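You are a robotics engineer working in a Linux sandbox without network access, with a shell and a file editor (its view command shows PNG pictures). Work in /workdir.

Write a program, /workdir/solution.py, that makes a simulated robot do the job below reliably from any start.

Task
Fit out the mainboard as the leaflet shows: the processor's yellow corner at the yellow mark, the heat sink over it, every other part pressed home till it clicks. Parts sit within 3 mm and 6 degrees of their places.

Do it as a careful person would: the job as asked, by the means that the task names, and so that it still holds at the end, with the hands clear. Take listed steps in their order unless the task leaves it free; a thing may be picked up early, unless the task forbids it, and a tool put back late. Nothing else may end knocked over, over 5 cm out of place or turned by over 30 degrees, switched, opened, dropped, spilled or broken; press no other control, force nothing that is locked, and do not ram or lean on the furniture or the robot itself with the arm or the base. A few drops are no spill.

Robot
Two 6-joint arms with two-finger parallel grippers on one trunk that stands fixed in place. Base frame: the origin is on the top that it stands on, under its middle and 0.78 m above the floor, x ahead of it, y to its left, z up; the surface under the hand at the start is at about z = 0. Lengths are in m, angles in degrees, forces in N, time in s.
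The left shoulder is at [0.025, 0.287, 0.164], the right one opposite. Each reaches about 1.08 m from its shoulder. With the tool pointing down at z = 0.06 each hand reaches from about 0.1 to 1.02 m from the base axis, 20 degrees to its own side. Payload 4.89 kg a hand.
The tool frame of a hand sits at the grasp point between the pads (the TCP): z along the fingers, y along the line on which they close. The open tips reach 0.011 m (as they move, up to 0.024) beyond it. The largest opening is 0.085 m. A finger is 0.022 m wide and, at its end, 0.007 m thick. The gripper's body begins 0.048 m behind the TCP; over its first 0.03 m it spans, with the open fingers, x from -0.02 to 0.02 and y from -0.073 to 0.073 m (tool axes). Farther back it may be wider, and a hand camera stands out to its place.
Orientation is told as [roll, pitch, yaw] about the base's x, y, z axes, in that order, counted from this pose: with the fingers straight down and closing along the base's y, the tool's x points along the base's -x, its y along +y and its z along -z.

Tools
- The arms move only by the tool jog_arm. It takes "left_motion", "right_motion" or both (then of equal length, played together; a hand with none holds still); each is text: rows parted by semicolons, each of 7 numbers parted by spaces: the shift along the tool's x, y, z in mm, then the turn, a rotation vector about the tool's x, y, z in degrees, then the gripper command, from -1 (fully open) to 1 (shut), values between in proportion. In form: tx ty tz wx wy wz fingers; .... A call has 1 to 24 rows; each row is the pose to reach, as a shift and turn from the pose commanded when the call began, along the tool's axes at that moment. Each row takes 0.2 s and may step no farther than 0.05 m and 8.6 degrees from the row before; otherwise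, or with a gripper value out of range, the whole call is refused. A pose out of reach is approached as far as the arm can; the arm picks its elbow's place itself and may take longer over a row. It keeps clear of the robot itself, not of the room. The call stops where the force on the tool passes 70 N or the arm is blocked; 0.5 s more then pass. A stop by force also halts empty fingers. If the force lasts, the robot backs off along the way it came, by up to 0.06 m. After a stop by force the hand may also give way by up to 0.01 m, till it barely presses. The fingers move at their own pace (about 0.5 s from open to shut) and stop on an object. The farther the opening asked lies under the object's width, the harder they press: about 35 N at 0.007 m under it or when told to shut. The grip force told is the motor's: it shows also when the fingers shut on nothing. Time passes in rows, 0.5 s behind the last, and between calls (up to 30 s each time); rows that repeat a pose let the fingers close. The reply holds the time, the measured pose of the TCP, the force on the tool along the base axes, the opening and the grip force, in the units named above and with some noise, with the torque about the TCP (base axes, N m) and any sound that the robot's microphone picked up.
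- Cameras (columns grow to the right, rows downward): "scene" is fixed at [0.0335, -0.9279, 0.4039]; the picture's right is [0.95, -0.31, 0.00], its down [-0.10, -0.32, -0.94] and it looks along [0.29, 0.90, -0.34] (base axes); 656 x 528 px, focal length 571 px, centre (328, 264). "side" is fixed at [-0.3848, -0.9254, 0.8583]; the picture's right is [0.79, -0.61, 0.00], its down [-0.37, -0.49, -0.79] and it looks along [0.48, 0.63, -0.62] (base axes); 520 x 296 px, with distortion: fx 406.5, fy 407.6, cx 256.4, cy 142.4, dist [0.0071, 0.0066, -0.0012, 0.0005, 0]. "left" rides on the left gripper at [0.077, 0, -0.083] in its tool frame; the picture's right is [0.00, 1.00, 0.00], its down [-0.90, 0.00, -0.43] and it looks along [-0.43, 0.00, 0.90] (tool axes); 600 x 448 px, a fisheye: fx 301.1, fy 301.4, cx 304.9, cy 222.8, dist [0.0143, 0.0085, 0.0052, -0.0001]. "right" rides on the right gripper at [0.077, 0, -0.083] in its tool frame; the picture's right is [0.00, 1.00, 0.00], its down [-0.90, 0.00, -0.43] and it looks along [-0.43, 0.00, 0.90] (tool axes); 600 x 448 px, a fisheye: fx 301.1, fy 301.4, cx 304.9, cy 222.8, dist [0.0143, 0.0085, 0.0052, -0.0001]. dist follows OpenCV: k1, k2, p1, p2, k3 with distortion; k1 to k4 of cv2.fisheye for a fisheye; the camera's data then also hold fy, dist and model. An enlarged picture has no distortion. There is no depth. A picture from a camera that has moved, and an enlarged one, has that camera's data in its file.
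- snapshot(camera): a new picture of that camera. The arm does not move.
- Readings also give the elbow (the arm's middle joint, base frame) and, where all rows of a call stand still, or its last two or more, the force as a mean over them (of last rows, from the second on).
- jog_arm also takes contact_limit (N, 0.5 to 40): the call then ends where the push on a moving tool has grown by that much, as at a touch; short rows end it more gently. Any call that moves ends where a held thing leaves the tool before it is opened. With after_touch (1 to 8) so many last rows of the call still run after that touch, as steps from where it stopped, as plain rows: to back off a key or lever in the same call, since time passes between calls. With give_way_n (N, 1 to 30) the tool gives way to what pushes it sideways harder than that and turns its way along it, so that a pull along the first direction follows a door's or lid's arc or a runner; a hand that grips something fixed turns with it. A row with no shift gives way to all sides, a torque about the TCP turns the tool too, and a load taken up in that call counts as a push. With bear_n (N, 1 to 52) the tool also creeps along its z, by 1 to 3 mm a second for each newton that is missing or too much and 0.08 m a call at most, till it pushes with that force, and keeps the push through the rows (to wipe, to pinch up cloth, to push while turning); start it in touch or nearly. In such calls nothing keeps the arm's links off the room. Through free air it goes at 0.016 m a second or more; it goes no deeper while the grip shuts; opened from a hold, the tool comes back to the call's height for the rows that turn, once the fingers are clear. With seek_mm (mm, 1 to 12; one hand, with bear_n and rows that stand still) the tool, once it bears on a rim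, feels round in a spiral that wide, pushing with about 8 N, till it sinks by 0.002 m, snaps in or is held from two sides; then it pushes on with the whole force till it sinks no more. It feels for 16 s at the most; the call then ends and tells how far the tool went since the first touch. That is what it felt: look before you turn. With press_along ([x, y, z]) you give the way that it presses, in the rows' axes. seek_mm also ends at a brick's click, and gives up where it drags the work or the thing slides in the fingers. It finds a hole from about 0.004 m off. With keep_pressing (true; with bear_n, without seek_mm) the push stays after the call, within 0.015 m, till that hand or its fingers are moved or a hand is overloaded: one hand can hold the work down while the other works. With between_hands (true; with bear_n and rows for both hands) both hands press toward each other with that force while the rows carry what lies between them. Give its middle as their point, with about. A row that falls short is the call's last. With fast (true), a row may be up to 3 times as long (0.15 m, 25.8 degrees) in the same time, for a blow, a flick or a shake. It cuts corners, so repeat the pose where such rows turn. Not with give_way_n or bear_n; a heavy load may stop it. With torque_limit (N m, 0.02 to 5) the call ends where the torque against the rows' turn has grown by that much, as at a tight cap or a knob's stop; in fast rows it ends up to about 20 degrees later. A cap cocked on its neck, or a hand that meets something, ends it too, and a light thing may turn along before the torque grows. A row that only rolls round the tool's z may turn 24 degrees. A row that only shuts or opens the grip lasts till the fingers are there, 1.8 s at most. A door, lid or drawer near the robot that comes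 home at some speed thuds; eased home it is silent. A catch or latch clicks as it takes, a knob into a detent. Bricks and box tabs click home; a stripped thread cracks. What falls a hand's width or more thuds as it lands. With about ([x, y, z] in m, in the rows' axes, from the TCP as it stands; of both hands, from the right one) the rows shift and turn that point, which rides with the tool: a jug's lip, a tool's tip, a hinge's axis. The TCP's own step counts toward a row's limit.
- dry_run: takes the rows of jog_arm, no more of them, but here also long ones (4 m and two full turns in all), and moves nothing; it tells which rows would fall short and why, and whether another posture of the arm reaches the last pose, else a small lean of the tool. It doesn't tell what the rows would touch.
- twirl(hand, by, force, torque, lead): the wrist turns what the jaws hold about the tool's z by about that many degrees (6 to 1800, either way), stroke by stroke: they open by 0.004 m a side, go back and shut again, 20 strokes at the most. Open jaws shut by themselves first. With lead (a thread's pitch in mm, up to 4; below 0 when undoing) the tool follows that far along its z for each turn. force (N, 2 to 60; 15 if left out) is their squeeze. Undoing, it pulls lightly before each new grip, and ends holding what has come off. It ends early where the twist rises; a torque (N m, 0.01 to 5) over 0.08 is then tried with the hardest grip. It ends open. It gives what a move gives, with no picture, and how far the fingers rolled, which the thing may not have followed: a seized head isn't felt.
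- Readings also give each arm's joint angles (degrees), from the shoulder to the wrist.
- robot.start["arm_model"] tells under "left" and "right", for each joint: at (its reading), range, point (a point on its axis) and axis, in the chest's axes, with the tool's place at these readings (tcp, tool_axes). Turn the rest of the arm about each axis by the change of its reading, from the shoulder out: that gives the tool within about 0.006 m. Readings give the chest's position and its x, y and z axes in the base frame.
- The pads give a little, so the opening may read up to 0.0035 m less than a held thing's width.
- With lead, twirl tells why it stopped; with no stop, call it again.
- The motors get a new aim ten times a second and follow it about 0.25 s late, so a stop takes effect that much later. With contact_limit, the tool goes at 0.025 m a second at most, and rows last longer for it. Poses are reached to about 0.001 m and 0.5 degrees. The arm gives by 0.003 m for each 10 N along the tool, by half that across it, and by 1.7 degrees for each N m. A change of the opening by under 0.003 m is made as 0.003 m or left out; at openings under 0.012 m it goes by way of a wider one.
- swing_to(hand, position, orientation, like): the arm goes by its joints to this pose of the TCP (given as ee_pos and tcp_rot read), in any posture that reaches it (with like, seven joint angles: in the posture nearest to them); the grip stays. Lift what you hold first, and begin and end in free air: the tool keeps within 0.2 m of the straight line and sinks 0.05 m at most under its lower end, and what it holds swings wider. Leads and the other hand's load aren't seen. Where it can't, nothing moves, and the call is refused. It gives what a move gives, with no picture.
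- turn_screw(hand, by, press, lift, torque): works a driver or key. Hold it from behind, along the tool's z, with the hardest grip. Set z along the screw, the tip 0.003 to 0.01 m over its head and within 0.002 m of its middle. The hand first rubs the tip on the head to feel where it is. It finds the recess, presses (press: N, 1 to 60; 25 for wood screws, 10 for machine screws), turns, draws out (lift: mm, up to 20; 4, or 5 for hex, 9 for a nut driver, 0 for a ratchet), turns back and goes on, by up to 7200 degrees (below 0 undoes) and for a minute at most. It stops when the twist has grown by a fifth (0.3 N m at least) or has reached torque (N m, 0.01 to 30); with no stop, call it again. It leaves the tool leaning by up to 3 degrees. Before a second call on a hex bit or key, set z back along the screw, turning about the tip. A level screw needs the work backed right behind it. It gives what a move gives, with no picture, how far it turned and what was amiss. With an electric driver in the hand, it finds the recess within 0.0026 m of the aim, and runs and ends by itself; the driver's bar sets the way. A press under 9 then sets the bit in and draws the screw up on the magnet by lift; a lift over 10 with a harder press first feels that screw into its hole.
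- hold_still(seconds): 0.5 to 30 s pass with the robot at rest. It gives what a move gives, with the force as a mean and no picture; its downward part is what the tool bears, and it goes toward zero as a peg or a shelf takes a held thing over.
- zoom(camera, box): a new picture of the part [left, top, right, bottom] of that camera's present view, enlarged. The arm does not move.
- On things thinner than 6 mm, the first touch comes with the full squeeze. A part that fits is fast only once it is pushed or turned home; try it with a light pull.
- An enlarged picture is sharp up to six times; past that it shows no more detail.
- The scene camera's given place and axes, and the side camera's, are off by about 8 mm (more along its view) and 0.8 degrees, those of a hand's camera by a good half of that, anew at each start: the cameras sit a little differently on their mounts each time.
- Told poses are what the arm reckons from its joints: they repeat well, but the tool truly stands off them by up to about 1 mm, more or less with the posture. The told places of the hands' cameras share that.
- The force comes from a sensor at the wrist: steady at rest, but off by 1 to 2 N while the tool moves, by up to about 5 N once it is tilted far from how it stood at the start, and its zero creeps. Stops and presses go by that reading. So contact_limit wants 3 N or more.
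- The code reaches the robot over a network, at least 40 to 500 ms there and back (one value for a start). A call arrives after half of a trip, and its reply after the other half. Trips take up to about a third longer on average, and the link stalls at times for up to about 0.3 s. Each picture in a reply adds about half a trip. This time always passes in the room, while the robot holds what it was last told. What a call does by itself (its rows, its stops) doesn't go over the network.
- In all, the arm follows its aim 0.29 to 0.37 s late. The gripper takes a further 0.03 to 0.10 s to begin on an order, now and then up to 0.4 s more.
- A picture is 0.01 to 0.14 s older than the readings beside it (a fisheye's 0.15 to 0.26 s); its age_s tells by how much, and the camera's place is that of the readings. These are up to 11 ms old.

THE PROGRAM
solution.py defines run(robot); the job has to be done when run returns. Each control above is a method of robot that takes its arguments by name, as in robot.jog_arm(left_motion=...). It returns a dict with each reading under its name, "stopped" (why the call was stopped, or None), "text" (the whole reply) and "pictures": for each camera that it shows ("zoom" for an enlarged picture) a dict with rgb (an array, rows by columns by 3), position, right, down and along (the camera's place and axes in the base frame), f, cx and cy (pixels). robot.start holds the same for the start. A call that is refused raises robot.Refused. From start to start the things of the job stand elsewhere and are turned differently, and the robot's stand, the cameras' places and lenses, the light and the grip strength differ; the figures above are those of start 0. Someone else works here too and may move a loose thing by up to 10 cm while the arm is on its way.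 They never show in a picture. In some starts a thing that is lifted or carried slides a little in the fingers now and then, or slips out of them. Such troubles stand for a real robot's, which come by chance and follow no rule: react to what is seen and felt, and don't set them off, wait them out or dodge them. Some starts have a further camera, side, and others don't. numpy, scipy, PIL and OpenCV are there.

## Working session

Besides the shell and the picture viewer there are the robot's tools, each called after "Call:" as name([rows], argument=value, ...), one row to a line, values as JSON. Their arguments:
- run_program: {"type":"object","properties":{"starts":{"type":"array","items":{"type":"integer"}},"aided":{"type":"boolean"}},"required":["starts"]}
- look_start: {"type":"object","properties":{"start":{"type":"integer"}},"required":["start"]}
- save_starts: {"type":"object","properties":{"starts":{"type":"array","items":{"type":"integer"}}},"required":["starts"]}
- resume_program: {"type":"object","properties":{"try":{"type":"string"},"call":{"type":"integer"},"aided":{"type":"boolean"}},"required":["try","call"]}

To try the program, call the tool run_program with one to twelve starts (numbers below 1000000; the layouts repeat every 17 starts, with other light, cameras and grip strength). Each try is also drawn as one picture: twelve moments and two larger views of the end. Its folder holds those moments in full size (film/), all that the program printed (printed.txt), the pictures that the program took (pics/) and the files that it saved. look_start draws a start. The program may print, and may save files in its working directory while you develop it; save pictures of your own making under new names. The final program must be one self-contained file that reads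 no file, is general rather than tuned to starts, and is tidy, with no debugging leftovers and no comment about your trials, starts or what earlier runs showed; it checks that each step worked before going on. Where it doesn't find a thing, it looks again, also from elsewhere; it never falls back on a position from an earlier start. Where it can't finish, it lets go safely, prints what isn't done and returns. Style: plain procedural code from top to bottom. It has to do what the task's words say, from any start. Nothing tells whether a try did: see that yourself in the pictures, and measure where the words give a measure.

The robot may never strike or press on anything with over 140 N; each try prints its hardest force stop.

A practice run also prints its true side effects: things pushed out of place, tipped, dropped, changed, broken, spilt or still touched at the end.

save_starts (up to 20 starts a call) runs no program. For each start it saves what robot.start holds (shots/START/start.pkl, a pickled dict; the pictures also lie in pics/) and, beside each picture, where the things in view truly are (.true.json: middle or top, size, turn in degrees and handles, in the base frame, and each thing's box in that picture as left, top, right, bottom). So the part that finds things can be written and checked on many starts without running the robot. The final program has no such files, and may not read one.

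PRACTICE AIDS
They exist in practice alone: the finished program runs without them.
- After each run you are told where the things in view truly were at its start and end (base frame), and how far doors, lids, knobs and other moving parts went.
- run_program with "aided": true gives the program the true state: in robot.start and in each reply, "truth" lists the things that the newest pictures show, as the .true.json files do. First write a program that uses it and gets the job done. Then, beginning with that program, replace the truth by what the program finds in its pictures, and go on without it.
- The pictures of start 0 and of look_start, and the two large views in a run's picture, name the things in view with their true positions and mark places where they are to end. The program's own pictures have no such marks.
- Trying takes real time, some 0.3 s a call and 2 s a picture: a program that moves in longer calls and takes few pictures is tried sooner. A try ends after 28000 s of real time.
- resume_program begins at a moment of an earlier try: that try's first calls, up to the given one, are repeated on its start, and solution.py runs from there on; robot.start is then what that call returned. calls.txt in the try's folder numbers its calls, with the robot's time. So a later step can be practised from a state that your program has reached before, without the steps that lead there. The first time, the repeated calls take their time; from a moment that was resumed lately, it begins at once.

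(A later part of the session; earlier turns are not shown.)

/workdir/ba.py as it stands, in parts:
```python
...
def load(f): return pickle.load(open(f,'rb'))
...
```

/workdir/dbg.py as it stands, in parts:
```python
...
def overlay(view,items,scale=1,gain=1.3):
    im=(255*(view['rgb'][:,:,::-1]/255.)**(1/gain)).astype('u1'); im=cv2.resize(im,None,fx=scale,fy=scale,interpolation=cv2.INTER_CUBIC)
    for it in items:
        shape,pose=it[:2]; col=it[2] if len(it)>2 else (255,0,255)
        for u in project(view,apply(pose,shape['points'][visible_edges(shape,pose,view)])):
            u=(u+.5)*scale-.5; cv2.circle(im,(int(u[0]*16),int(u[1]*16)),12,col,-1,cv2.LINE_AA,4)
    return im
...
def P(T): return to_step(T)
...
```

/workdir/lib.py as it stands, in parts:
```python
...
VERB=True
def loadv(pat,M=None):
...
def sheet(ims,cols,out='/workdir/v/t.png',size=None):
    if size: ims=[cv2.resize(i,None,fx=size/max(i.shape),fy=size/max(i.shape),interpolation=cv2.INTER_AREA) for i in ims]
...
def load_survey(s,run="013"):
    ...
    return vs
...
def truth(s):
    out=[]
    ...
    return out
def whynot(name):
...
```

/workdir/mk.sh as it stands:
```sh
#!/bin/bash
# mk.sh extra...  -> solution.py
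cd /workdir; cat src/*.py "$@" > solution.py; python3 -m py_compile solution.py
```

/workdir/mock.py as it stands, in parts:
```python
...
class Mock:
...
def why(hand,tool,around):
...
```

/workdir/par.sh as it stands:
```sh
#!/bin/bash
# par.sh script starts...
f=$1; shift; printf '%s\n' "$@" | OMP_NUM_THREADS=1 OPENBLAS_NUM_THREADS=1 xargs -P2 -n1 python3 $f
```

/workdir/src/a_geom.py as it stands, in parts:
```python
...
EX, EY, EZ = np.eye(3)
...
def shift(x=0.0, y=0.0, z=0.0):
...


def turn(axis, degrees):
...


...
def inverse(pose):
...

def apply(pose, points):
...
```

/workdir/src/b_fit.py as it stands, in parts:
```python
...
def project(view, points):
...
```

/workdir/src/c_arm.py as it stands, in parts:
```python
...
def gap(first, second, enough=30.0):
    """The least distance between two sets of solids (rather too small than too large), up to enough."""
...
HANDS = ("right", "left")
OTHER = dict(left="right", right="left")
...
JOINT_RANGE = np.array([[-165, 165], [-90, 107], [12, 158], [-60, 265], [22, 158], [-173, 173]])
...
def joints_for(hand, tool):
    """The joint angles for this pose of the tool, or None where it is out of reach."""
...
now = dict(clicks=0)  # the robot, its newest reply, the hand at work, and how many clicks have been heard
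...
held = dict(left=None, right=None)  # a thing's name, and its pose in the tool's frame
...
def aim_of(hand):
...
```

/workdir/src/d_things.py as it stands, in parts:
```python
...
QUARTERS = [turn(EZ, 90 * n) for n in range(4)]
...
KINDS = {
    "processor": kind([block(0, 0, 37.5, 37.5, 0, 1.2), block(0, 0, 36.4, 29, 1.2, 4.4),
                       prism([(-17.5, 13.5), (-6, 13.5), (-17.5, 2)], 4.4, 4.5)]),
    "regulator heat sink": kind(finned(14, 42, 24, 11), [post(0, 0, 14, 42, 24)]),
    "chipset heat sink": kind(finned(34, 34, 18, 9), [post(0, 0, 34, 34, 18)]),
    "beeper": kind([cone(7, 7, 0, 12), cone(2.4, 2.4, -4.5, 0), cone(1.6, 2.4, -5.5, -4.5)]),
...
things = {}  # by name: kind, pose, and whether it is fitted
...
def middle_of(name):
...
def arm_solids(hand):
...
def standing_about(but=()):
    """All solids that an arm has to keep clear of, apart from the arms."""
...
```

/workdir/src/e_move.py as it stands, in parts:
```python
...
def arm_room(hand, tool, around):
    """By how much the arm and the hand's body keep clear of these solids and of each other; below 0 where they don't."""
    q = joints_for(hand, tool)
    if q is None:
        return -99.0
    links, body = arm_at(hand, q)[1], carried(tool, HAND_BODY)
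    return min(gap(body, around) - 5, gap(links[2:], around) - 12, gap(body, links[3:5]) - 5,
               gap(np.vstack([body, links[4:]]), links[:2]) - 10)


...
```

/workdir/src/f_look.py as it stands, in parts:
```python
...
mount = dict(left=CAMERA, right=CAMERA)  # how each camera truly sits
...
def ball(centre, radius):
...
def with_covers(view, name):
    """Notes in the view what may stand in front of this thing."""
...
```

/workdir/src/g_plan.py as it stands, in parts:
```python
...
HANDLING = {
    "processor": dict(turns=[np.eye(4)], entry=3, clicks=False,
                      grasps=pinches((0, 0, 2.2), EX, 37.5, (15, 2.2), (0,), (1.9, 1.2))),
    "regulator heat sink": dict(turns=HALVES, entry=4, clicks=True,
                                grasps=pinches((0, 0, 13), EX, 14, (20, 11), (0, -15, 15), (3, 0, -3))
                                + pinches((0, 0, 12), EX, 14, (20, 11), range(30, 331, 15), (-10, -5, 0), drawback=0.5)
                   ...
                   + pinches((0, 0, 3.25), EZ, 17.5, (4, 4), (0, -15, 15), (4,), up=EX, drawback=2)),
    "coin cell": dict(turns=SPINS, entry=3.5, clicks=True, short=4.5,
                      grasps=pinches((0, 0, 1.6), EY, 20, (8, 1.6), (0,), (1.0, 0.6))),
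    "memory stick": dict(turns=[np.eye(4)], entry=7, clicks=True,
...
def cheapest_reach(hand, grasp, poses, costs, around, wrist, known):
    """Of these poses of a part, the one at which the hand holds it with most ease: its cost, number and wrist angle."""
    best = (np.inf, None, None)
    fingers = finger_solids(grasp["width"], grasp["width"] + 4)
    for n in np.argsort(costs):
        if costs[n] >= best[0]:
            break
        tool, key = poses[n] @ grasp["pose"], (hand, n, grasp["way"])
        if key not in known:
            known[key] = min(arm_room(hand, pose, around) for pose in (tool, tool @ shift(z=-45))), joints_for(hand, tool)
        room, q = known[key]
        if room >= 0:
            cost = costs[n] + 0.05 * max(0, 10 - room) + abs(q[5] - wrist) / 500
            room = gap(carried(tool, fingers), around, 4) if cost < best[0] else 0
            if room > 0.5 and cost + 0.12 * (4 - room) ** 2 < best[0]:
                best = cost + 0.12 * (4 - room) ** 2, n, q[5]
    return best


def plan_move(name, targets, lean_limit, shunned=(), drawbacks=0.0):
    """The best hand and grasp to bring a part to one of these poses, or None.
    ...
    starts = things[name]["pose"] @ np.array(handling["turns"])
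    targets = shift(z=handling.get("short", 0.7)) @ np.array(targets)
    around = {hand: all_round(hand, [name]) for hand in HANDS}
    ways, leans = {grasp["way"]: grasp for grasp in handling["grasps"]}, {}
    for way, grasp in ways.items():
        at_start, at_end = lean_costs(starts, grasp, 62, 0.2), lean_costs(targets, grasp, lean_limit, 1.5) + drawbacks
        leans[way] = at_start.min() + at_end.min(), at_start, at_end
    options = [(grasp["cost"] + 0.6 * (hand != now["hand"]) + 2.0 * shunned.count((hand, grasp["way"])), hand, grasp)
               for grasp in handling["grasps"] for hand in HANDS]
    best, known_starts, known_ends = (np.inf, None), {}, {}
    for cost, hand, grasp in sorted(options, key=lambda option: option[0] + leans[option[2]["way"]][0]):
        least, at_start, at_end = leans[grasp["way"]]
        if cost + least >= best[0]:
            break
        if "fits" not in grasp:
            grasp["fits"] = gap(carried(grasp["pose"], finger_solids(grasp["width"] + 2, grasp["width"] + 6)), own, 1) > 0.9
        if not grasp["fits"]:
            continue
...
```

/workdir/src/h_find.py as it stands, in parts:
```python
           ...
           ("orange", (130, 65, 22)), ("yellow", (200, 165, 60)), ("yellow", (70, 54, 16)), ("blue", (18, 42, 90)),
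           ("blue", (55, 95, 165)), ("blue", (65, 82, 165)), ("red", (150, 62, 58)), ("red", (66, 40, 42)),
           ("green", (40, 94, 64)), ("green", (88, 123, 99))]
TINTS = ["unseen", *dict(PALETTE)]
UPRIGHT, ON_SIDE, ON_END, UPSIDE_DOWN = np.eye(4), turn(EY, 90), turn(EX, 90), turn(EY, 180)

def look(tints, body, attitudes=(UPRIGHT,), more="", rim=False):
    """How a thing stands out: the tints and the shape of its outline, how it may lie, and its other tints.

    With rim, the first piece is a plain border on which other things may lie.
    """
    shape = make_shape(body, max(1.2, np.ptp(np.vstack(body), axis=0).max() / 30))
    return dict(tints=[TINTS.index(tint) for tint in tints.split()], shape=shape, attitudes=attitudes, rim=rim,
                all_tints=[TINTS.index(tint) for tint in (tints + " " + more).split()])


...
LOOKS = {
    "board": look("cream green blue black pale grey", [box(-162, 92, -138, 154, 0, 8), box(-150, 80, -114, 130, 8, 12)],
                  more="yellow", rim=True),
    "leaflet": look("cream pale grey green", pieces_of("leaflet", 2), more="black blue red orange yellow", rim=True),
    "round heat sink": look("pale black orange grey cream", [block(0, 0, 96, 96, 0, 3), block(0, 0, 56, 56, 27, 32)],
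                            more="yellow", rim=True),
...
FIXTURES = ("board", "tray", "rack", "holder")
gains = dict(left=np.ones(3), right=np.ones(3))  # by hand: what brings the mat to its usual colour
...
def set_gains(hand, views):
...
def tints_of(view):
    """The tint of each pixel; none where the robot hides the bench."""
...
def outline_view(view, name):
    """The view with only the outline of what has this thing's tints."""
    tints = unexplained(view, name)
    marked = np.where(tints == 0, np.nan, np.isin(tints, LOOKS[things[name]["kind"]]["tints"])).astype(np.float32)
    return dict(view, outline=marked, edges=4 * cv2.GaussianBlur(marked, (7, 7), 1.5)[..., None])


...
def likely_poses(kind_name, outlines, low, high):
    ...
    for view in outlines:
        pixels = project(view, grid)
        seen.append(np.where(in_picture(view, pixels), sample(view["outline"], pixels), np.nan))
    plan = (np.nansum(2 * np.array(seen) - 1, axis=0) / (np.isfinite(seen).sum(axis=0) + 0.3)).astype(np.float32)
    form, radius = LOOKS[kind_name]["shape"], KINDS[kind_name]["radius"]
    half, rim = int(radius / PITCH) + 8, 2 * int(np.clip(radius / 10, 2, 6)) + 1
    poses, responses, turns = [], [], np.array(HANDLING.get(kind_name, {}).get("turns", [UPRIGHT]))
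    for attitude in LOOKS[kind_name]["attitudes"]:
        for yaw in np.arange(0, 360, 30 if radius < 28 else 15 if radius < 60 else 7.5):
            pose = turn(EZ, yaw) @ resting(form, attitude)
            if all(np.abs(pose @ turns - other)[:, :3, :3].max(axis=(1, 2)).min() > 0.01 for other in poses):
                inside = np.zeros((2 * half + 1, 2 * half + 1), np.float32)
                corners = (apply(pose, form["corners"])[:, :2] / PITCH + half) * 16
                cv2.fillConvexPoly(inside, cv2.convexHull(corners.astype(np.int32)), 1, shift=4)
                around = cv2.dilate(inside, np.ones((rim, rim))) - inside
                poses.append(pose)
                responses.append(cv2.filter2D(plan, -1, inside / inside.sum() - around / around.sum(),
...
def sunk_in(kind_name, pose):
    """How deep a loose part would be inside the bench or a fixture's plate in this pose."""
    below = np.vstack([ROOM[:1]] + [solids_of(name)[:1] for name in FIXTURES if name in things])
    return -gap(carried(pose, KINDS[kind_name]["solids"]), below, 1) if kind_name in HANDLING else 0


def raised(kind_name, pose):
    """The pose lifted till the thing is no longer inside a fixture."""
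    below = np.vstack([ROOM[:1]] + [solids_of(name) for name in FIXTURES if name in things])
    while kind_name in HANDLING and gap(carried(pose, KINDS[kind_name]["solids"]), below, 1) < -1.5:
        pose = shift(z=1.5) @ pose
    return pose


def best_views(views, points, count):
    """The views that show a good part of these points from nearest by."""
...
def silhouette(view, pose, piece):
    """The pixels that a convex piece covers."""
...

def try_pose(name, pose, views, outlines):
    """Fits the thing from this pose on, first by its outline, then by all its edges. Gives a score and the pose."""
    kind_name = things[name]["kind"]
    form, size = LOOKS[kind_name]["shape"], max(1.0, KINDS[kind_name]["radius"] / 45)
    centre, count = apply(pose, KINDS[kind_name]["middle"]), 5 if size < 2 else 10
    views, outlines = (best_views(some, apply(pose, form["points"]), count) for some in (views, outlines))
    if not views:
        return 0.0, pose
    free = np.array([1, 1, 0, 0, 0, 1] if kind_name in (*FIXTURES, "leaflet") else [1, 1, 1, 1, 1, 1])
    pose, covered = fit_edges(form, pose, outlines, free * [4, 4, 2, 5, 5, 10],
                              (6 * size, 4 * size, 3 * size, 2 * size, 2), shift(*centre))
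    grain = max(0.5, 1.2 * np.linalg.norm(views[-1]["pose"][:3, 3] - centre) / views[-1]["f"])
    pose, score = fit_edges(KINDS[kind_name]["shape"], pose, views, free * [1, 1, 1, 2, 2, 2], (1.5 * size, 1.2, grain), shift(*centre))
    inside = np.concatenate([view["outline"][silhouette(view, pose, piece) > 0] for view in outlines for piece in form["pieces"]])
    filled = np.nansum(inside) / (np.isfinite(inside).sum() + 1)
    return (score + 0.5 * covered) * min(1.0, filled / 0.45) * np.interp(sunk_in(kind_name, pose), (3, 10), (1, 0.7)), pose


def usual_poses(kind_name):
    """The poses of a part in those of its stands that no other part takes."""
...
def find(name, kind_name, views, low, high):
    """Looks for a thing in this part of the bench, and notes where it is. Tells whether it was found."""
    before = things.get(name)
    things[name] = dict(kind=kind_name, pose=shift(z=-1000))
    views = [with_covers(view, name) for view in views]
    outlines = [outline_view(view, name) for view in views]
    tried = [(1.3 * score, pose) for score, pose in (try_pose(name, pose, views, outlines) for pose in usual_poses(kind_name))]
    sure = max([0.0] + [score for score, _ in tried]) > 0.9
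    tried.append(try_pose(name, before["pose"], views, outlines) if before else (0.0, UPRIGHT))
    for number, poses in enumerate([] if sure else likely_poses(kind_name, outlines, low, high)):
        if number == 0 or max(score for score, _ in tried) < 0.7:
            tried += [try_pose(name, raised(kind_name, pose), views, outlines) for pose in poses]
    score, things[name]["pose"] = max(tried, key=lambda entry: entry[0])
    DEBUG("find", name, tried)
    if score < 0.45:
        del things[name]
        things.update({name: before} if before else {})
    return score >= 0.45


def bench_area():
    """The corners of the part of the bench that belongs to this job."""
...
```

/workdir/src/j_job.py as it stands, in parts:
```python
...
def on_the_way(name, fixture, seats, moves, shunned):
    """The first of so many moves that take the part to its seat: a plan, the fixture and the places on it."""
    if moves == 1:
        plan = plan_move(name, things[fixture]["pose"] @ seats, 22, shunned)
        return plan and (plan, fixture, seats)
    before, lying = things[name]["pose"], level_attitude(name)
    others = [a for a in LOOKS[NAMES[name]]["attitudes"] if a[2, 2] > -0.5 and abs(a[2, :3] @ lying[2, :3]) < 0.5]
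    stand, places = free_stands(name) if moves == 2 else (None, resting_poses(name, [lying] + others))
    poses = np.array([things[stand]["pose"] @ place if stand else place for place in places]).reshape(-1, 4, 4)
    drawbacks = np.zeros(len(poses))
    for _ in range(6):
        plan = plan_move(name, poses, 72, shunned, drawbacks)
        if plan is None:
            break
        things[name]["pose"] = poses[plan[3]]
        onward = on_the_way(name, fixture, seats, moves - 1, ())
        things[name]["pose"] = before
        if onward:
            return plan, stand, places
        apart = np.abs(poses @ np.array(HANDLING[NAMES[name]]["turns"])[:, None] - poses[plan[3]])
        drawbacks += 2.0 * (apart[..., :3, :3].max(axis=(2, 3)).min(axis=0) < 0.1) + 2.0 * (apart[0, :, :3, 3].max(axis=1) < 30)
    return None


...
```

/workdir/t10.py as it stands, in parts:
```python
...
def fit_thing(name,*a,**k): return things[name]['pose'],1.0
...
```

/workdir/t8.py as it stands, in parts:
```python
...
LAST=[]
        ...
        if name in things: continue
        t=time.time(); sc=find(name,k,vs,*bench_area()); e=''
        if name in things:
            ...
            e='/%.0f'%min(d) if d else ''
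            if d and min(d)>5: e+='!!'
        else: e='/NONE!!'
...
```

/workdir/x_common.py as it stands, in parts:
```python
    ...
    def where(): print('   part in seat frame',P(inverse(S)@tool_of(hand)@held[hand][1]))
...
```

```bash
cd /workdir && cat > t11.py <<'E'
exec(open('lib.py').read()); exec(open('mock.py').read()); VERB=False
def setup(s):
    things.clear(); things.update(pickle.load(open(f'runs/013_start{s}/things.pk','rb'))); st=pickle.load(open(f'shots/{s}/start.pkl','rb')); now.update(reply=st,hand='right')
setup(0); 
for n in list(things):
    if 'regul' in n or 'chipset' in n or 'proc' in n: del things[n]
things['beeper']['pose']=shift(0,0,.7)@things['tray']['pose']@HANDLING['beeper']['stands'][1][0]; whynot('beeper')
for yaw in range(0,360,45): things['beeper']['pose']=shift(635,-405,7)@turn(EZ,yaw)@inverse(ON_SIDE); whynot('beeper')
ims=[]
for s in (6,10,3):
    setup(s); vs=load_survey(s); T=things['leaflet']['pose']
    if abs(P(T)[5])>90: T=T@shift(192)@turn(EZ,180)
    sh=KINDS['leaflet']['shape']
    for v in best_views(vs,apply(T,sh['points']),4): v['covers']=[]; ims.append(overlay(v,[(sh,T)]))
sheet(ims,4,size=380)
E
python3 t11.py | cut -c1-220 | sed 's/\[(.*)\]//'
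```

```text
beeper [ 390. -356.   19.] up [0. 0. 1.] z [-0. -0.  1.] lowest 9.8 {'tray': -4.8}
    right  ways ok [-60, -45, -30, -15, 0, 15, 30, 45, 60]
    left  ways ok [-60, -45, -30, -15, 0, 15, 30, 45, 60]
beeper [ 632. -405.    7.] up [1. 0. 0.] z [-1.  0.  0.] lowest -0.0 {}
    right  ways ok [-105, -90, -75, -60, -45, -15, 0, 15, 45, 60, 75, 90, 105]
    left  ways ok [-45, 45]
beeper [ 633. -407.    7.] up [1. 0. 0.] z [-0.71 -0.71  0.  ] lowest -0.0 {}
    right  ways ok [-105, -90, -75, -60, -15, 0, 15, 60, 75, 90, 105]
    left  ways ok []
beeper [ 635. -408.    7.] up [1. 0. 0.] z [-0. -1.  0.] lowest -0.0 {}
    right  ways ok [-120, -105, -90, -75, -15, 0, 15, 75, 90, 105, 120]
    left  ways ok []
beeper [ 637. -407.    7.] up [1. 0. 0.] z [ 0.71 -0.71  0.  ] lowest -0.0 {}
    right  ways ok [-135, -120, -105, -90, -75, -15, 0, 15, 75, 90, 105, 120, 135]
    left  ways ok []
beeper [ 638. -405.    7.] up [1. 0. 0.] z [ 1. -0.  0.] lowest -0.0 {}
    right  ways ok [-135, -120, -105, -90, -75, -15, 0, 15, 75, 90, 105, 120, 135]
    left  ways ok []
beeper [ 637. -403.    7.] up [1. 0. 0.] z [0.71 0.71 0.  ] lowest -0.0 {}
    right  ways ok [-120, -105, -90, -75, -15, 0, 15, 75, 90, 105, 120]
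    left  ways ok []
beeper [ 635. -402.    7.] up [1. 0. 0.] z [0. 1. 0.] lowest -0.0 {}
    right  ways ok [-105, -90, -75, -60, -15, 0, 15, 60, 75, 90, 105]
    left  ways ok []
beeper [ 633. -403.    7.] up [1. 0. 0.] z [-0.71  0.71  0.  ] lowest -0.0 {}
    right  ways ok [-105, -90, -75, -60, -45, -15, 0, 15, 45, 60, 75, 90, 105]
    left  ways ok []
```

View /workdir/v/t.png

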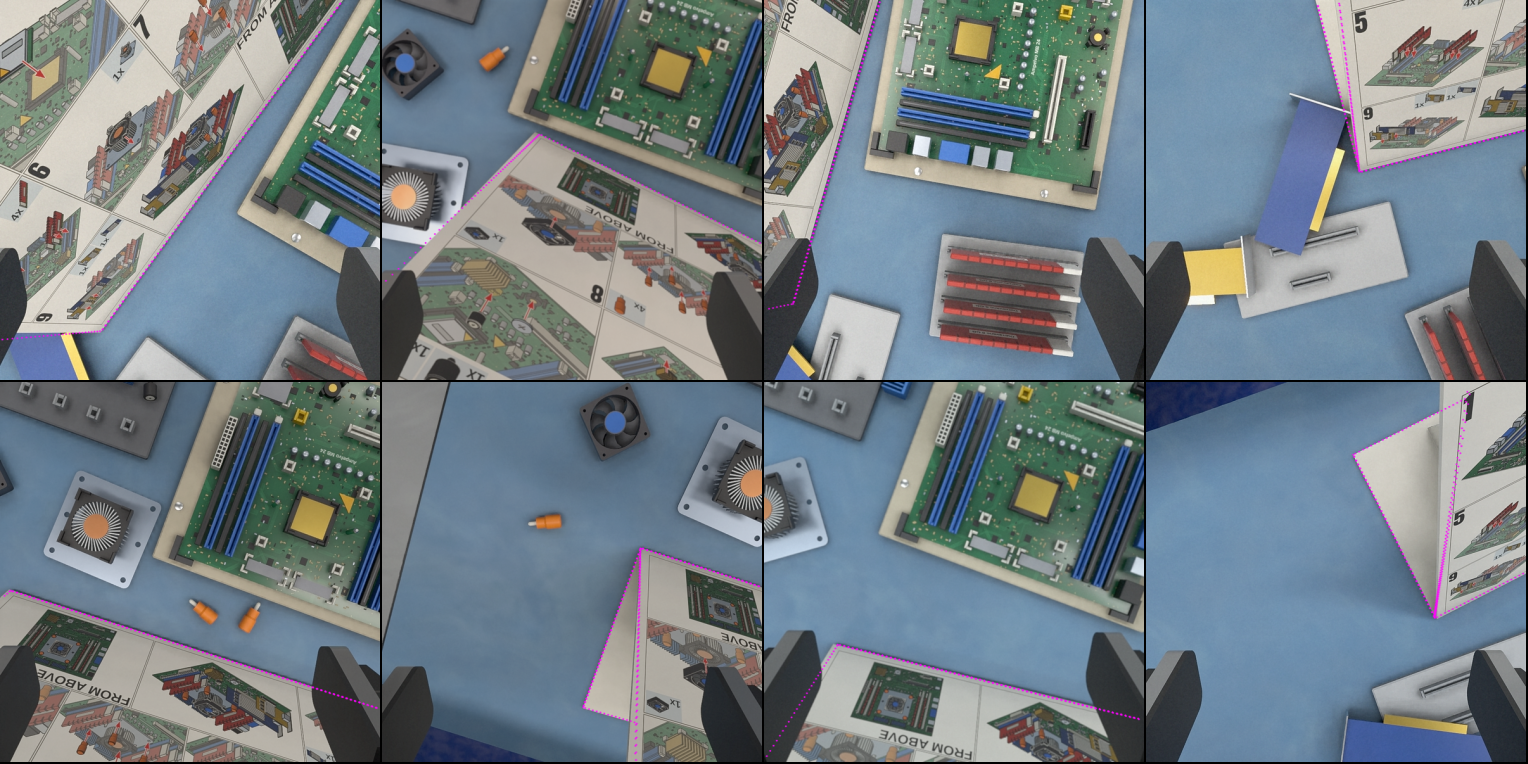

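```bash
cd /workdir && python3 - <<'E'
s=open('src/h_find.py').read()
s=s.replace('''def look(tints, body, attitudes=(UPRIGHT,), more="", rim=False):''','''def look(tints, body, attitudes=(UPRIGHT,), more="", rim=False, swing=180):''')
s=s.replace('''    With rim, the first piece is a plain border on which other things may lie.
''','''    With rim, the first piece is a plain border on which other things may lie. swing is how far it may be turned.
''')
s=s.replace('attitudes=attitudes, rim=rim,','attitudes=attitudes, rim=rim, swing=swing,')
s=s.replace('more="black blue red orange yellow", rim=True),','more="black blue red orange yellow",\n                    rim=True, swing=60),')
s=s.replace('np.arange(0, 360, 30 if radius','np.arange(-LOOKS[kind_name]["swing"], LOOKS[kind_name]["swing"], 30 if radius')
open('src/h_find.py','w').write(s)
s=open('src/j_job.py').read()
s=s.replace("    for _ in range(6):\n        plan = plan_move(name, poses, 72","    for _ in range(4 if moves == 2 else 24):\n        plan = plan_move(name, poses, 72")
s=s.replace("+ 2.0 * (apart[0, :, :3, 3].max(axis=1) < 30)","+ 1.0 * (apart[0, :, :3, 3].max(axis=1) < 30)")
open('src/j_job.py','w').write(s)
s=open('t8.py').read()
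s=s.replace("sc=find(name,k,vs,*bench_area()); e=''","find(name,k,vs,*bench_area()); sc=LAST[0]; e=''")
open('t8.py','w').write(s)
E
ONLY='leaflet|chipset|blue' ./par.sh t8.py 0 1 2 3 4 5 6 7 8 9 10 11; time ./par.sh t10.py 0 4 5 6 7 10
```

```text
1 7s leaflet 1.23; blue ca 0.84; chipset 0.77/2
0 8s leaflet 0.78; blue ca 0.51; chipset 0.81/2
2 7s leaflet 1.03; blue ca 0.99; chipset 0.83/1
3 6s leaflet 0.71; blue ca 0.99; chipset 0.77/1
5 6s leaflet 1.08; blue ca 0.89; chipset 0.88/10!!
4 8s leaflet 0.95; blue ca 0.63; chipset 0.95/3
6 8s leaflet 0.63; blue ca 0.93; chipset 0.82/3
7 12s leaflet 0.98; blue ca 0.90; chipset 0.45/NONE!!; chipset 0.45/NONE!!
8 7s leaflet 0.77; blue ca 0.98; chipset 0.80/3
9 9s leaflet 0.85; blue ca 0.99; chipset 0.62/5!!
10 9s leaflet 1.06; blue ca 0.97; chipset 0.63/6!!
11 7s leaflet 1.28; blue ca 0.99; chipset 0.76/5
All parts are fitted.
4 calls 373 pics 147 clock 784 cpu 29 regulator2>None(l60) beeper>tray(r-45) pin1>tray(r60) pin2>tray(r-60) pin3>None(r105) pin3>tray(r60) pin4>None(r90) pin4>tray(r-60) bluecard>hold(l60) yellowcard>hold(l30)
All parts are fitted.
0 calls 395 pics 149 clock 848 cpu 42 regulator1>None(l-60) regulator2>None(r45) beeper>None(r90) beeper>tray(r-45) pin1>tray(r60) pin2>None(r90) pin2>tray(r-60) pin3>tray(r-60) pin4>None(l90) pin4>tray(r-45) yellowcard>hold(r60)
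Not done: push pin, fan, blue card, yellow card
5 calls 466 pics 159 clock 937 cpu 52 regulator1>None(r-60) chipset>None(l-45) beeper>tray(r-45) pin1>tray(r-60) pin2>tray(l-60) pin3>None(r90) pin3>tray(r-60) !!('putting back', 'no way there') !!('TROUBLE', 'push pin 3', 'no way there') pin3>tray(r60) !!('putting back', 'no way there') !!('TROUBLE', 'push pin 3', 'no way there') pin4>tray(r-60) pin3>tray(r-60) !!('putting back', 'no way there') !!('TROUBLE', 'push pin 3', 'no way there') pin3>tray(r60) !!('putting back', 'no way there') !!('TROUBLE', 'push pin 3', 'no way there') pin3>tray(r-60) !!('putting back', 'no way there') !!('TROUBLE', 'push pin 3', 'no way there') pin3>tray(r60) !!('putting back', 'no way there') !!('TROUBLE', 'push pin 3', 'no way there') pin3>tray(r-60) !!('putting back', 'no way there') !!('TROUBLE', 'push pin 3', 'no way there') pin3>tray(r60) !!('putting back', 'no way there') !!('TROUBLE', 'push pin 3', 'no way there') pin3>tray(r-60) !!('putting back', 'no way there') !!('TROUBLE', 'push pin 3', 'no way there') pin3>tray(r60) !!('putting back', 'no way there') !!('TROUBLE', 'push pin 3', 'no way there') pin3>tray(r-60) !!('putting back', 'no way there') !!('TROUBLE', 'push pin 3', 'no way there') pin3>tray(r60) !!('putting back', 'no way there') !!('TROUBLE', 'push pin 3', 'no way there') pin3>tray(r-60) !!('putting back', 'no way there') !!('TROUBLE', 'push pin 3', 'no way there') pin3>tray(r60) !!('putting back', 'no way there') !!('TROUBLE', 'push pin 3', 'no way there') pin3>tray(r-60) !!('putting back', 'no way there') !!('TROUBLE', 'push pin 3', 'no way there') pin3>tray(r60) !!('putting back', 'no way there') !!('TROUBLE', 'push pin 3', 'no way there')
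All parts are fitted.
6 calls 383 pics 151 clock 817 cpu 46 regulator1>None(r45) regulator2>None(l-45) beeper>tray(r-45) pin1>tray(l-60) pin2>tray(r-60) pin3>None(r90) pin3>tray(r-60) pin4>tray(r-60) !!('no move', 'blue card') yellowcard>hold(l70) bluecard>hold(l60)
Not done: chipset heat sink, beeper, coin cell, memory stick, memory stick, memory stick, memory stick, round heat sink, push pin, push pin, push pin, push pin, fan, blue card, yellow card
7 calls 150 pics 109 clock 313 cpu 11 regulator1>None(l45)
All parts are fitted.
10 calls 439 pics 159 clock 968 cpu 73 regulator2>None(r-105) regulator2>None(l60) regulator1>None(r210) regulator1>None(l315) beeper>tray(r-30) pin1>None(r90) pin1>tray(r-60) pin2>tray(r60) pin3>None(r90) pin3>tray(r-60) pin4>tray(r-60) bluecard>None(l0) bluecard>hold(r60) yellowcard>hold(r60)
real	2m43.976s
user	4m17.882s
sys	0m0.307s
```

```bash
cd /workdir && cat > t9.py <<'E'
exec(open('lib.py').read())
import warnings; warnings.simplefilter('ignore')
VERB=False
ims=[]
for s in (5,7,9,10):
    name='chipset heat sink'
    vs=load_survey(s); T=pickle.load(open(f'runs/013_start{s}/things.pk','rb')); things.clear(); things.update(T)
    u=[u for u in truth(s) if u['name']==name][0]; c=np.array(u['centre'])*1000; print(s,u,name in T and (middle_of(name),T[name]['pose'][:3,2]))
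    tv=loadv(f'runs/013_start{s}/tray*.pkl',pickle.load(open(f'runs/013_start{s}/mount.pk','rb')))
    for v in best_views(tv,ball(c,10),2)+best_views(vs,ball(c,10),3):
        u=project(v,c).astype(int); h=int(40*v['f']/np.linalg.norm(v['pose'][:3,3]-c)); v['covers']=[]
        im=overlay(v,[(KINDS[name]['shape'],T[name]['pose'])] if name in T and len(ims)%2 else [],3)
        im=np.pad(im,((600,600),(600,600),(0,0)))[3*(u[1]+200-h):3*(u[1]+200+h),3*(u[0]+200-h):3*(u[0]+200+h)]
        ims.append(cv2.resize(im,(240,240),interpolation=cv2.INTER_AREA))
    while len(ims)%5: ims.append(np.zeros((240,240,3),'u1'))
sheet(ims,5)
E
python3 t9.py
```

```text
5 {'name': 'chipset heat sink', 'centre': [0.152, -0.533, 0.009], 'size': [0.034, 0.034, 0.018], 'yaw': 150.0, 'tilt': 0, 'foot_top_z': [0.0, 0.018], 'box': [169, 108, 184, 121]} (array([ 151.62, -529.46,   18.56]), array([0.49, 0.83, 0.26]))
7 {'name': 'chipset heat sink', 'centre': [0.284, -0.338, 0.017], 'size': [0.034, 0.034, 0.018], 'yaw': -149.0, 'tilt': 0, 'foot_top_z': [0.008, 0.026], 'box': [156, 150, 172, 164]} False
9 {'name': 'chipset heat sink', 'centre': [0.297, -0.359, 0.017], 'size': [0.034, 0.034, 0.018], 'yaw': 173.0, 'tilt': 0, 'foot_top_z': [0.008, 0.026], 'box': [280, 214, 292, 225]} (array([ 297.7 , -361.07,   12.14]), array([0.07, 0.17, 0.98]))
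10 {'name': 'chipset heat sink', 'centre': [0.248, -0.363, 0.017], 'size': [0.034, 0.034, 0.018], 'yaw': 73.0, 'tilt': 0, 'foot_top_z': [0.008, 0.026], 'box': [300, 106, 312, 117]} (array([ 249.32, -363.1 ,   10.8 ]), array([-0.11, -0.06,  0.99]))
```

View /workdir/v/t.png

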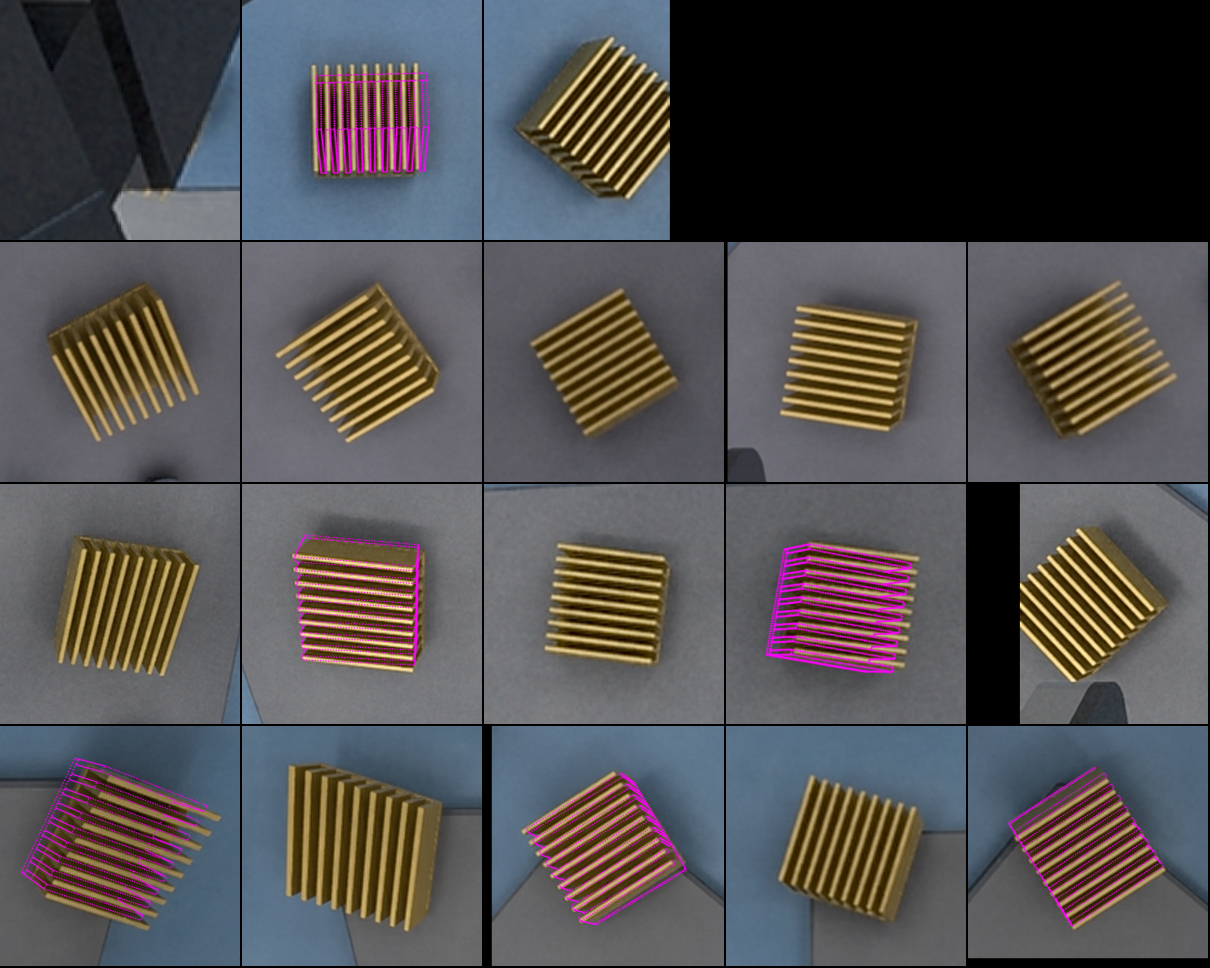

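```bash
cd /workdir && python3 - <<'E'
s=open('src/h_find.py').read()
s=s.replace('''    marked = np.where(tints == 0, np.nan, np.isin(tints, LOOKS[things[name]["kind"]]["tints"])).astype(np.float32)
''','''    slit = 2 * int(1.6 * view["f"] / view["pose"][2, 3]) + 1
    marked = np.isin(tints, LOOKS[things[name]["kind"]]["tints"]).astype(np.float32)
    marked = cv2.morphologyEx(marked, cv2.MORPH_CLOSE, cv2.getStructuringElement(cv2.MORPH_ELLIPSE, (slit, slit)))
    marked[tints == 0] = np.nan
''')
s=s.replace('''< -1.5:
        pose = shift(z=1.5) @ pose''','''< -0.3:
        pose = shift(z=0.5) @ pose''')
s=s.replace('''def try_pose(name, pose, views, outlines):
    """Fits the thing from this pose on, first by its outline, then by all its edges. Gives a score and the pose."""''','''def try_pose(name, pose, views, outlines, level=True):
    """Fits the thing from this pose on, first by its outline, then by all its edges. Gives a score and the pose.

    With level, it keeps its height and doesn't tilt.
    """''')
s=s.replace('''    free = np.array([1, 1, 0, 0, 0, 1] if kind_name in (*FIXTURES, "leaflet") else [1, 1, 1, 1, 1, 1])
''','''    free = np.array([1, 1, not level, not level, not level, 1])
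''')
s=s.replace('''    return (score + 0.5 * covered) * min(1.0, filled / 0.45) * np.interp(sunk_in(kind_name, pose), (3, 10), (1, 0.7)), pose
''','''    likely = 1 if level else np.interp(sunk_in(kind_name, pose), (2, 10), (0.9, 0.6))
    return (score + 0.5 * covered) * min(1.0, filled / 0.45) * likely, pose
''')
s=s.replace(''' below, 1) if kind_name in HANDLING else 0''',''' below, 1)''')
s=s.replace('''    tried.append(try_pose(name, before["pose"], views, outlines) if before else (0.0, UPRIGHT))
''','''    tried.append(try_pose(name, before["pose"], views, outlines, kind_name not in HANDLING) if before else (0.0, UPRIGHT))
''')
s=s.replace('''            tried += [try_pose(name, raised(kind_name, pose), views, outlines) for pose in poses]
''','''            tried += [try_pose(name, raised(kind_name, pose), views, outlines, level)
                      for pose in poses for level in {True, kind_name not in HANDLING}]
''')
open('src/h_find.py','w').write(s)
s=open('src/g_plan.py').read()
s=s.replace('''"processor": dict(turns=[np.eye(4)], entry=3, clicks=False,
''','''"processor": dict(turns=[np.eye(4)], entry=3, clicks=False,
                      stands=("tray", [shift(z=14.8) @ quarter for quarter in QUARTERS]),
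''')
s=s.replace('''entry=3.5, clicks=True, short=4.5,
''','''entry=3.5, clicks=True, short=4.5, stands=("tray", [shift(0, -58, 14.8)]),
''')
open('src/g_plan.py','w').write(s)
s=open('t8.py').read()
s=s.replace("if d and min(d)>5: e+='!!'","if d and min(d)>3.5: e+='!!'")
open('t8.py','w').write(s)
E
time ./par.sh t8.py 0 1 2 3 4 5 6 7 8 9 10 11
```

```text
1 39s 
0 76s blue ca 0.14/NONE!!; regulat 0.79/5!!; blue ca 0.39/NONE!!
2 39s 
3 70s pin 4 0.59/1
4 83s rack 0.59; pin 4 0.57/7!!
5 40s chipset 0.78/11!!
6 52s chipset 0.73/4!!
7 51s 
8 52s 
9 47s 
10 49s rack 0.55
11 48s 
real	6m7.857s
user	11m24.534s
sys	0m23.937s
```

```bash
cd /workdir && cat > t9.py <<'E'
exec(open('lib.py').read())
import warnings; warnings.simplefilter('ignore')
VERB=False
s=0; name='blue card'
vs=load_survey(s); things.update(pickle.load(open(f'runs/013_start{s}/things.pk','rb')))
for h in HANDS: set_gains(h,[v for v in vs if v['hand']==h])
things[name]=dict(kind=name,pose=shift(z=-1000)); T=usual_poses(name)[0]; things[name]['pose']=T
vs=[with_covers(v,name) for v in best_views(vs,apply(T,LOOKS[name]['shape']['points']),6)]
p,sc=fit_thing(name,vs,(1,1,2,1,1,1),(3,2,1.2,1)); print(P(inverse(things['holder']['pose'])@p),sc)
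ims=[]
for v in vs:
    a=silhouette(v,p,LOOKS[name]['shape']['pieces'][0])>0; c=(v['rgb'][a]*gains[v['hand']]); t=tints_of(v)[a]
    print(a.sum(),{TINTS[k]:(int((t==k).sum()),np.median(c[t==k],axis=0).round(0)) for k in np.unique(t) if (t==k).sum()>a.sum()/8})
    u=project(v,middle_of(name)).astype(int); h=150
    im=overlay(v,[(KINDS[name]['shape'],p)],2); ims.append(np.pad(im,((600,600),(600,600),(0,0)))[2*(u[1]+300-h):2*(u[1]+300+h),2*(u[0]+300-h):2*(u[0]+300+h)])
sheet(ims,3,size=450)
E
python3 t9.py
```

```text
[18.5  -4.72  6.61 -0.11 -0.26  0.39] 0.5312730987415786
1463 {'mat': (924, array([ 82.,  98., 144.])), 'grey': (295, array([ 90., 100., 125.]))}
9472 {'mat': (3007, array([43., 58., 96.])), 'blue': (5920, array([38., 55., 97.]))}
10273 {'mat': (4171, array([54., 66., 97.])), 'black': (2942, array([31., 35., 39.])), 'grey': (2453, array([110., 117., 122.]))}
928 {'mat': (323, array([ 67.,  87., 129.])), 'black': (292, array([43., 48., 54.])), 'blue': (164, array([ 65.,  87., 146.]))}
540 {'mat': (319, array([ 98., 115., 154.])), 'grey': (197, array([ 94., 107., 133.]))}
```

View /workdir/v/t.png

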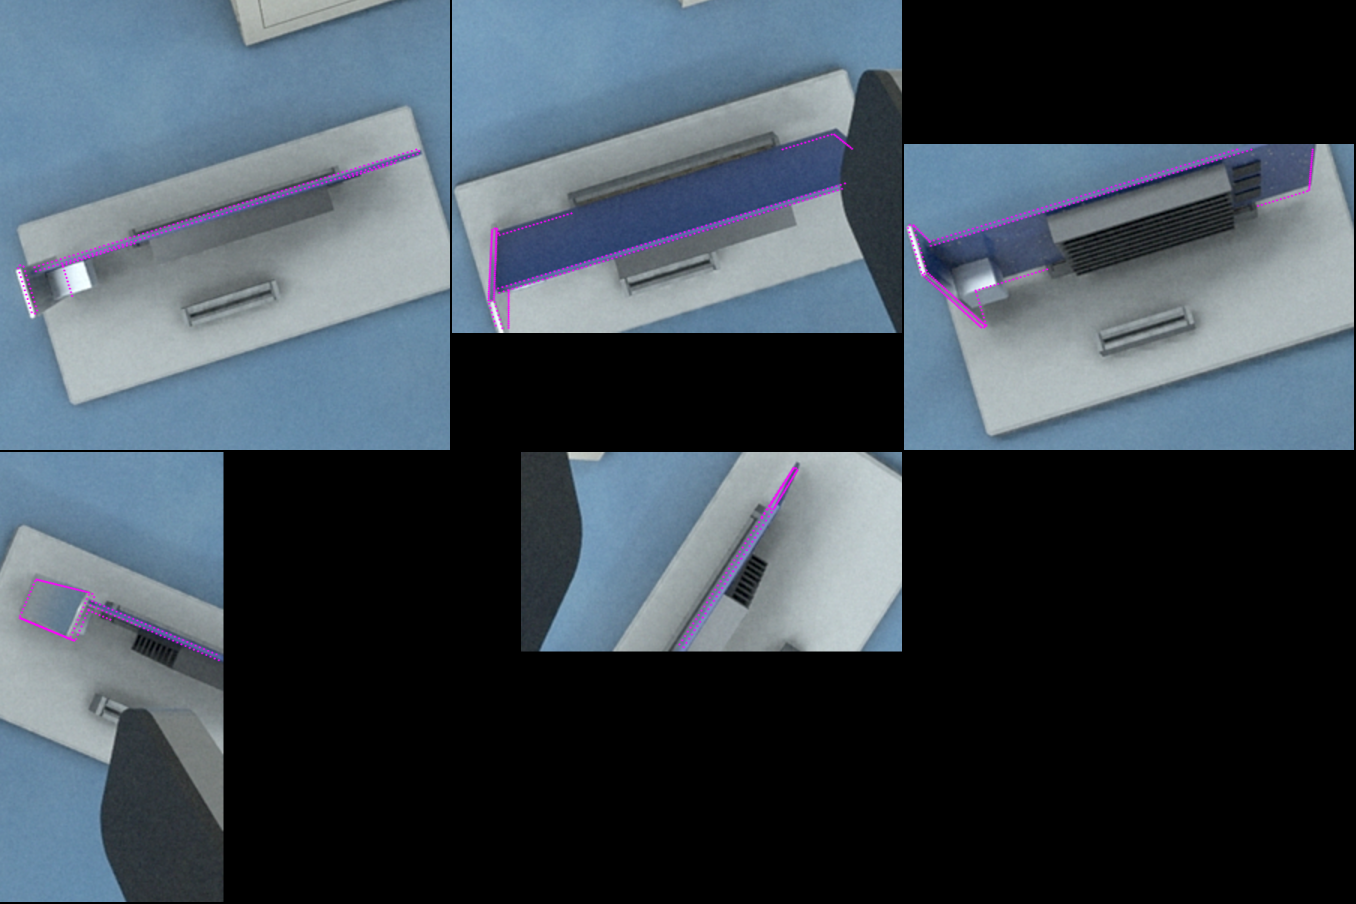

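```bash
cd /workdir && sed -i 's|("blue", (55, 95, 165)), ("blue", (65, 82, 165)), ("red", (150, 62, 58)), ("red", (66, 40, 42)),|("blue", (55, 95, 165)), ("blue", (65, 82, 165)), ("blue", (50, 62, 101)), ("red", (150, 62, 58)), ("red", (66, 40, 42)),|' src/h_find.py && ONLY='card|regul' ./par.sh t8.py 0 4 5 9 && python3 - <<'E'
s=open('t10.py').read()
s=s.replace("m=Mock(","""_r=route
def route(hand,goal):
    r=_r(hand,goal)
    if r is None and held[hand] and len(sys.argv)>2:
        ar=np.vstack([standing_about(),arm_solids(OTHER[hand])]); st=aim_of(hand)
        print('NOROUTE',hand,st[:3,3],joints_for(hand,st).round(0),'->',goal[:3,3],why(hand,goal,ar)); pickle.dump((things,held,now['reply'],commanded,opening_asked,goal,hand),open('noroute.pk','wb')); sys.exit()
    return r
m=Mock(""")
open('t10.py','w').write(s)
E
python3 t10.py 5 x
```

```text
4 15s blue ca 0.72; yellow  0.68; regulat 0.91/1; regulat 0.87/1
0 15s blue ca 0.73; yellow  0.66; regulat 0.95/1; regulat 0.80/5!!
5 11s blue ca 0.86; yellow  0.93; regulat 1.03/1; regulat 1.05/1
9 11s blue ca 0.95; yellow  0.80; regulat 0.80/4!!; regulat 0.89/1
NOROUTE right [ 471.25 -466.25   53.55] [ -30.   16.  116.  103.   83. -167.] -> [ 357.41 -329.77   61.36] IK
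```

```bash
cd /workdir && python3 - <<'E'
s=open('src/e_move.py').read()
s=s.replace('''               gap(np.vstack([body, links[4:]]), links[:2]) - 10)''','''               gap(np.vstack([body, links[4:]]), links[:2]) - 10, 2 * np.abs(q[:, None] - JOINT_RANGE).min() - 8)''')
s=s.replace('''"""By how much the arm and the hand's body keep clear of these solids and of each other; below 0 where they don't."""''','''"""By how much the arm keeps clear of these solids, of itself and of its joints' ends; below 0 where it doesn't."""''')
open('src/e_move.py','w').write(s)
s=open('src/g_plan.py').read()
s=s.replace('''            known[key] = min(arm_room(hand, pose, around) for pose in (tool, tool @ shift(z=-45))), joints_for(hand, tool)
''','''            passed = (tool, tool @ shift(z=-45), shift(z=25) @ tool)
            known[key] = min(arm_room(hand, pose, around) for pose in passed), joints_for(hand, tool)
''')
s=s.replace('''               for grasp in handling["grasps"] for hand in HANDS]
''','''               for grasp in handling["grasps"] for hand in HANDS if shunned.count((hand, grasp["way"])) < 2]
''')
open('src/g_plan.py','w').write(s)
E
python3 t10.py 5; ./mk.sh dbg.py; (while true; do ps -eo rss,pcpu,cmd --sort=-rss | head -5 | cut -c1-100; free -m | sed -n 2p; sleep 120; done > /tmp/ps.log 2>&1 &)
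```

```text
All parts are fitted.
5 calls 424 pics 156 clock 935 cpu 35 regulator1>None(r-45) chipset>None(r-150) chipset>None(l60) beeper>tray(r-45) pin1>tray(r-60) pin2>tray(l-60) pin3>None(r90) pin3>tray(r-60) pin4>tray(r-60) bluecard>None(r90) bluecard>hold(r60) yellowcard>None(l90) yellowcard>hold(l30)
```

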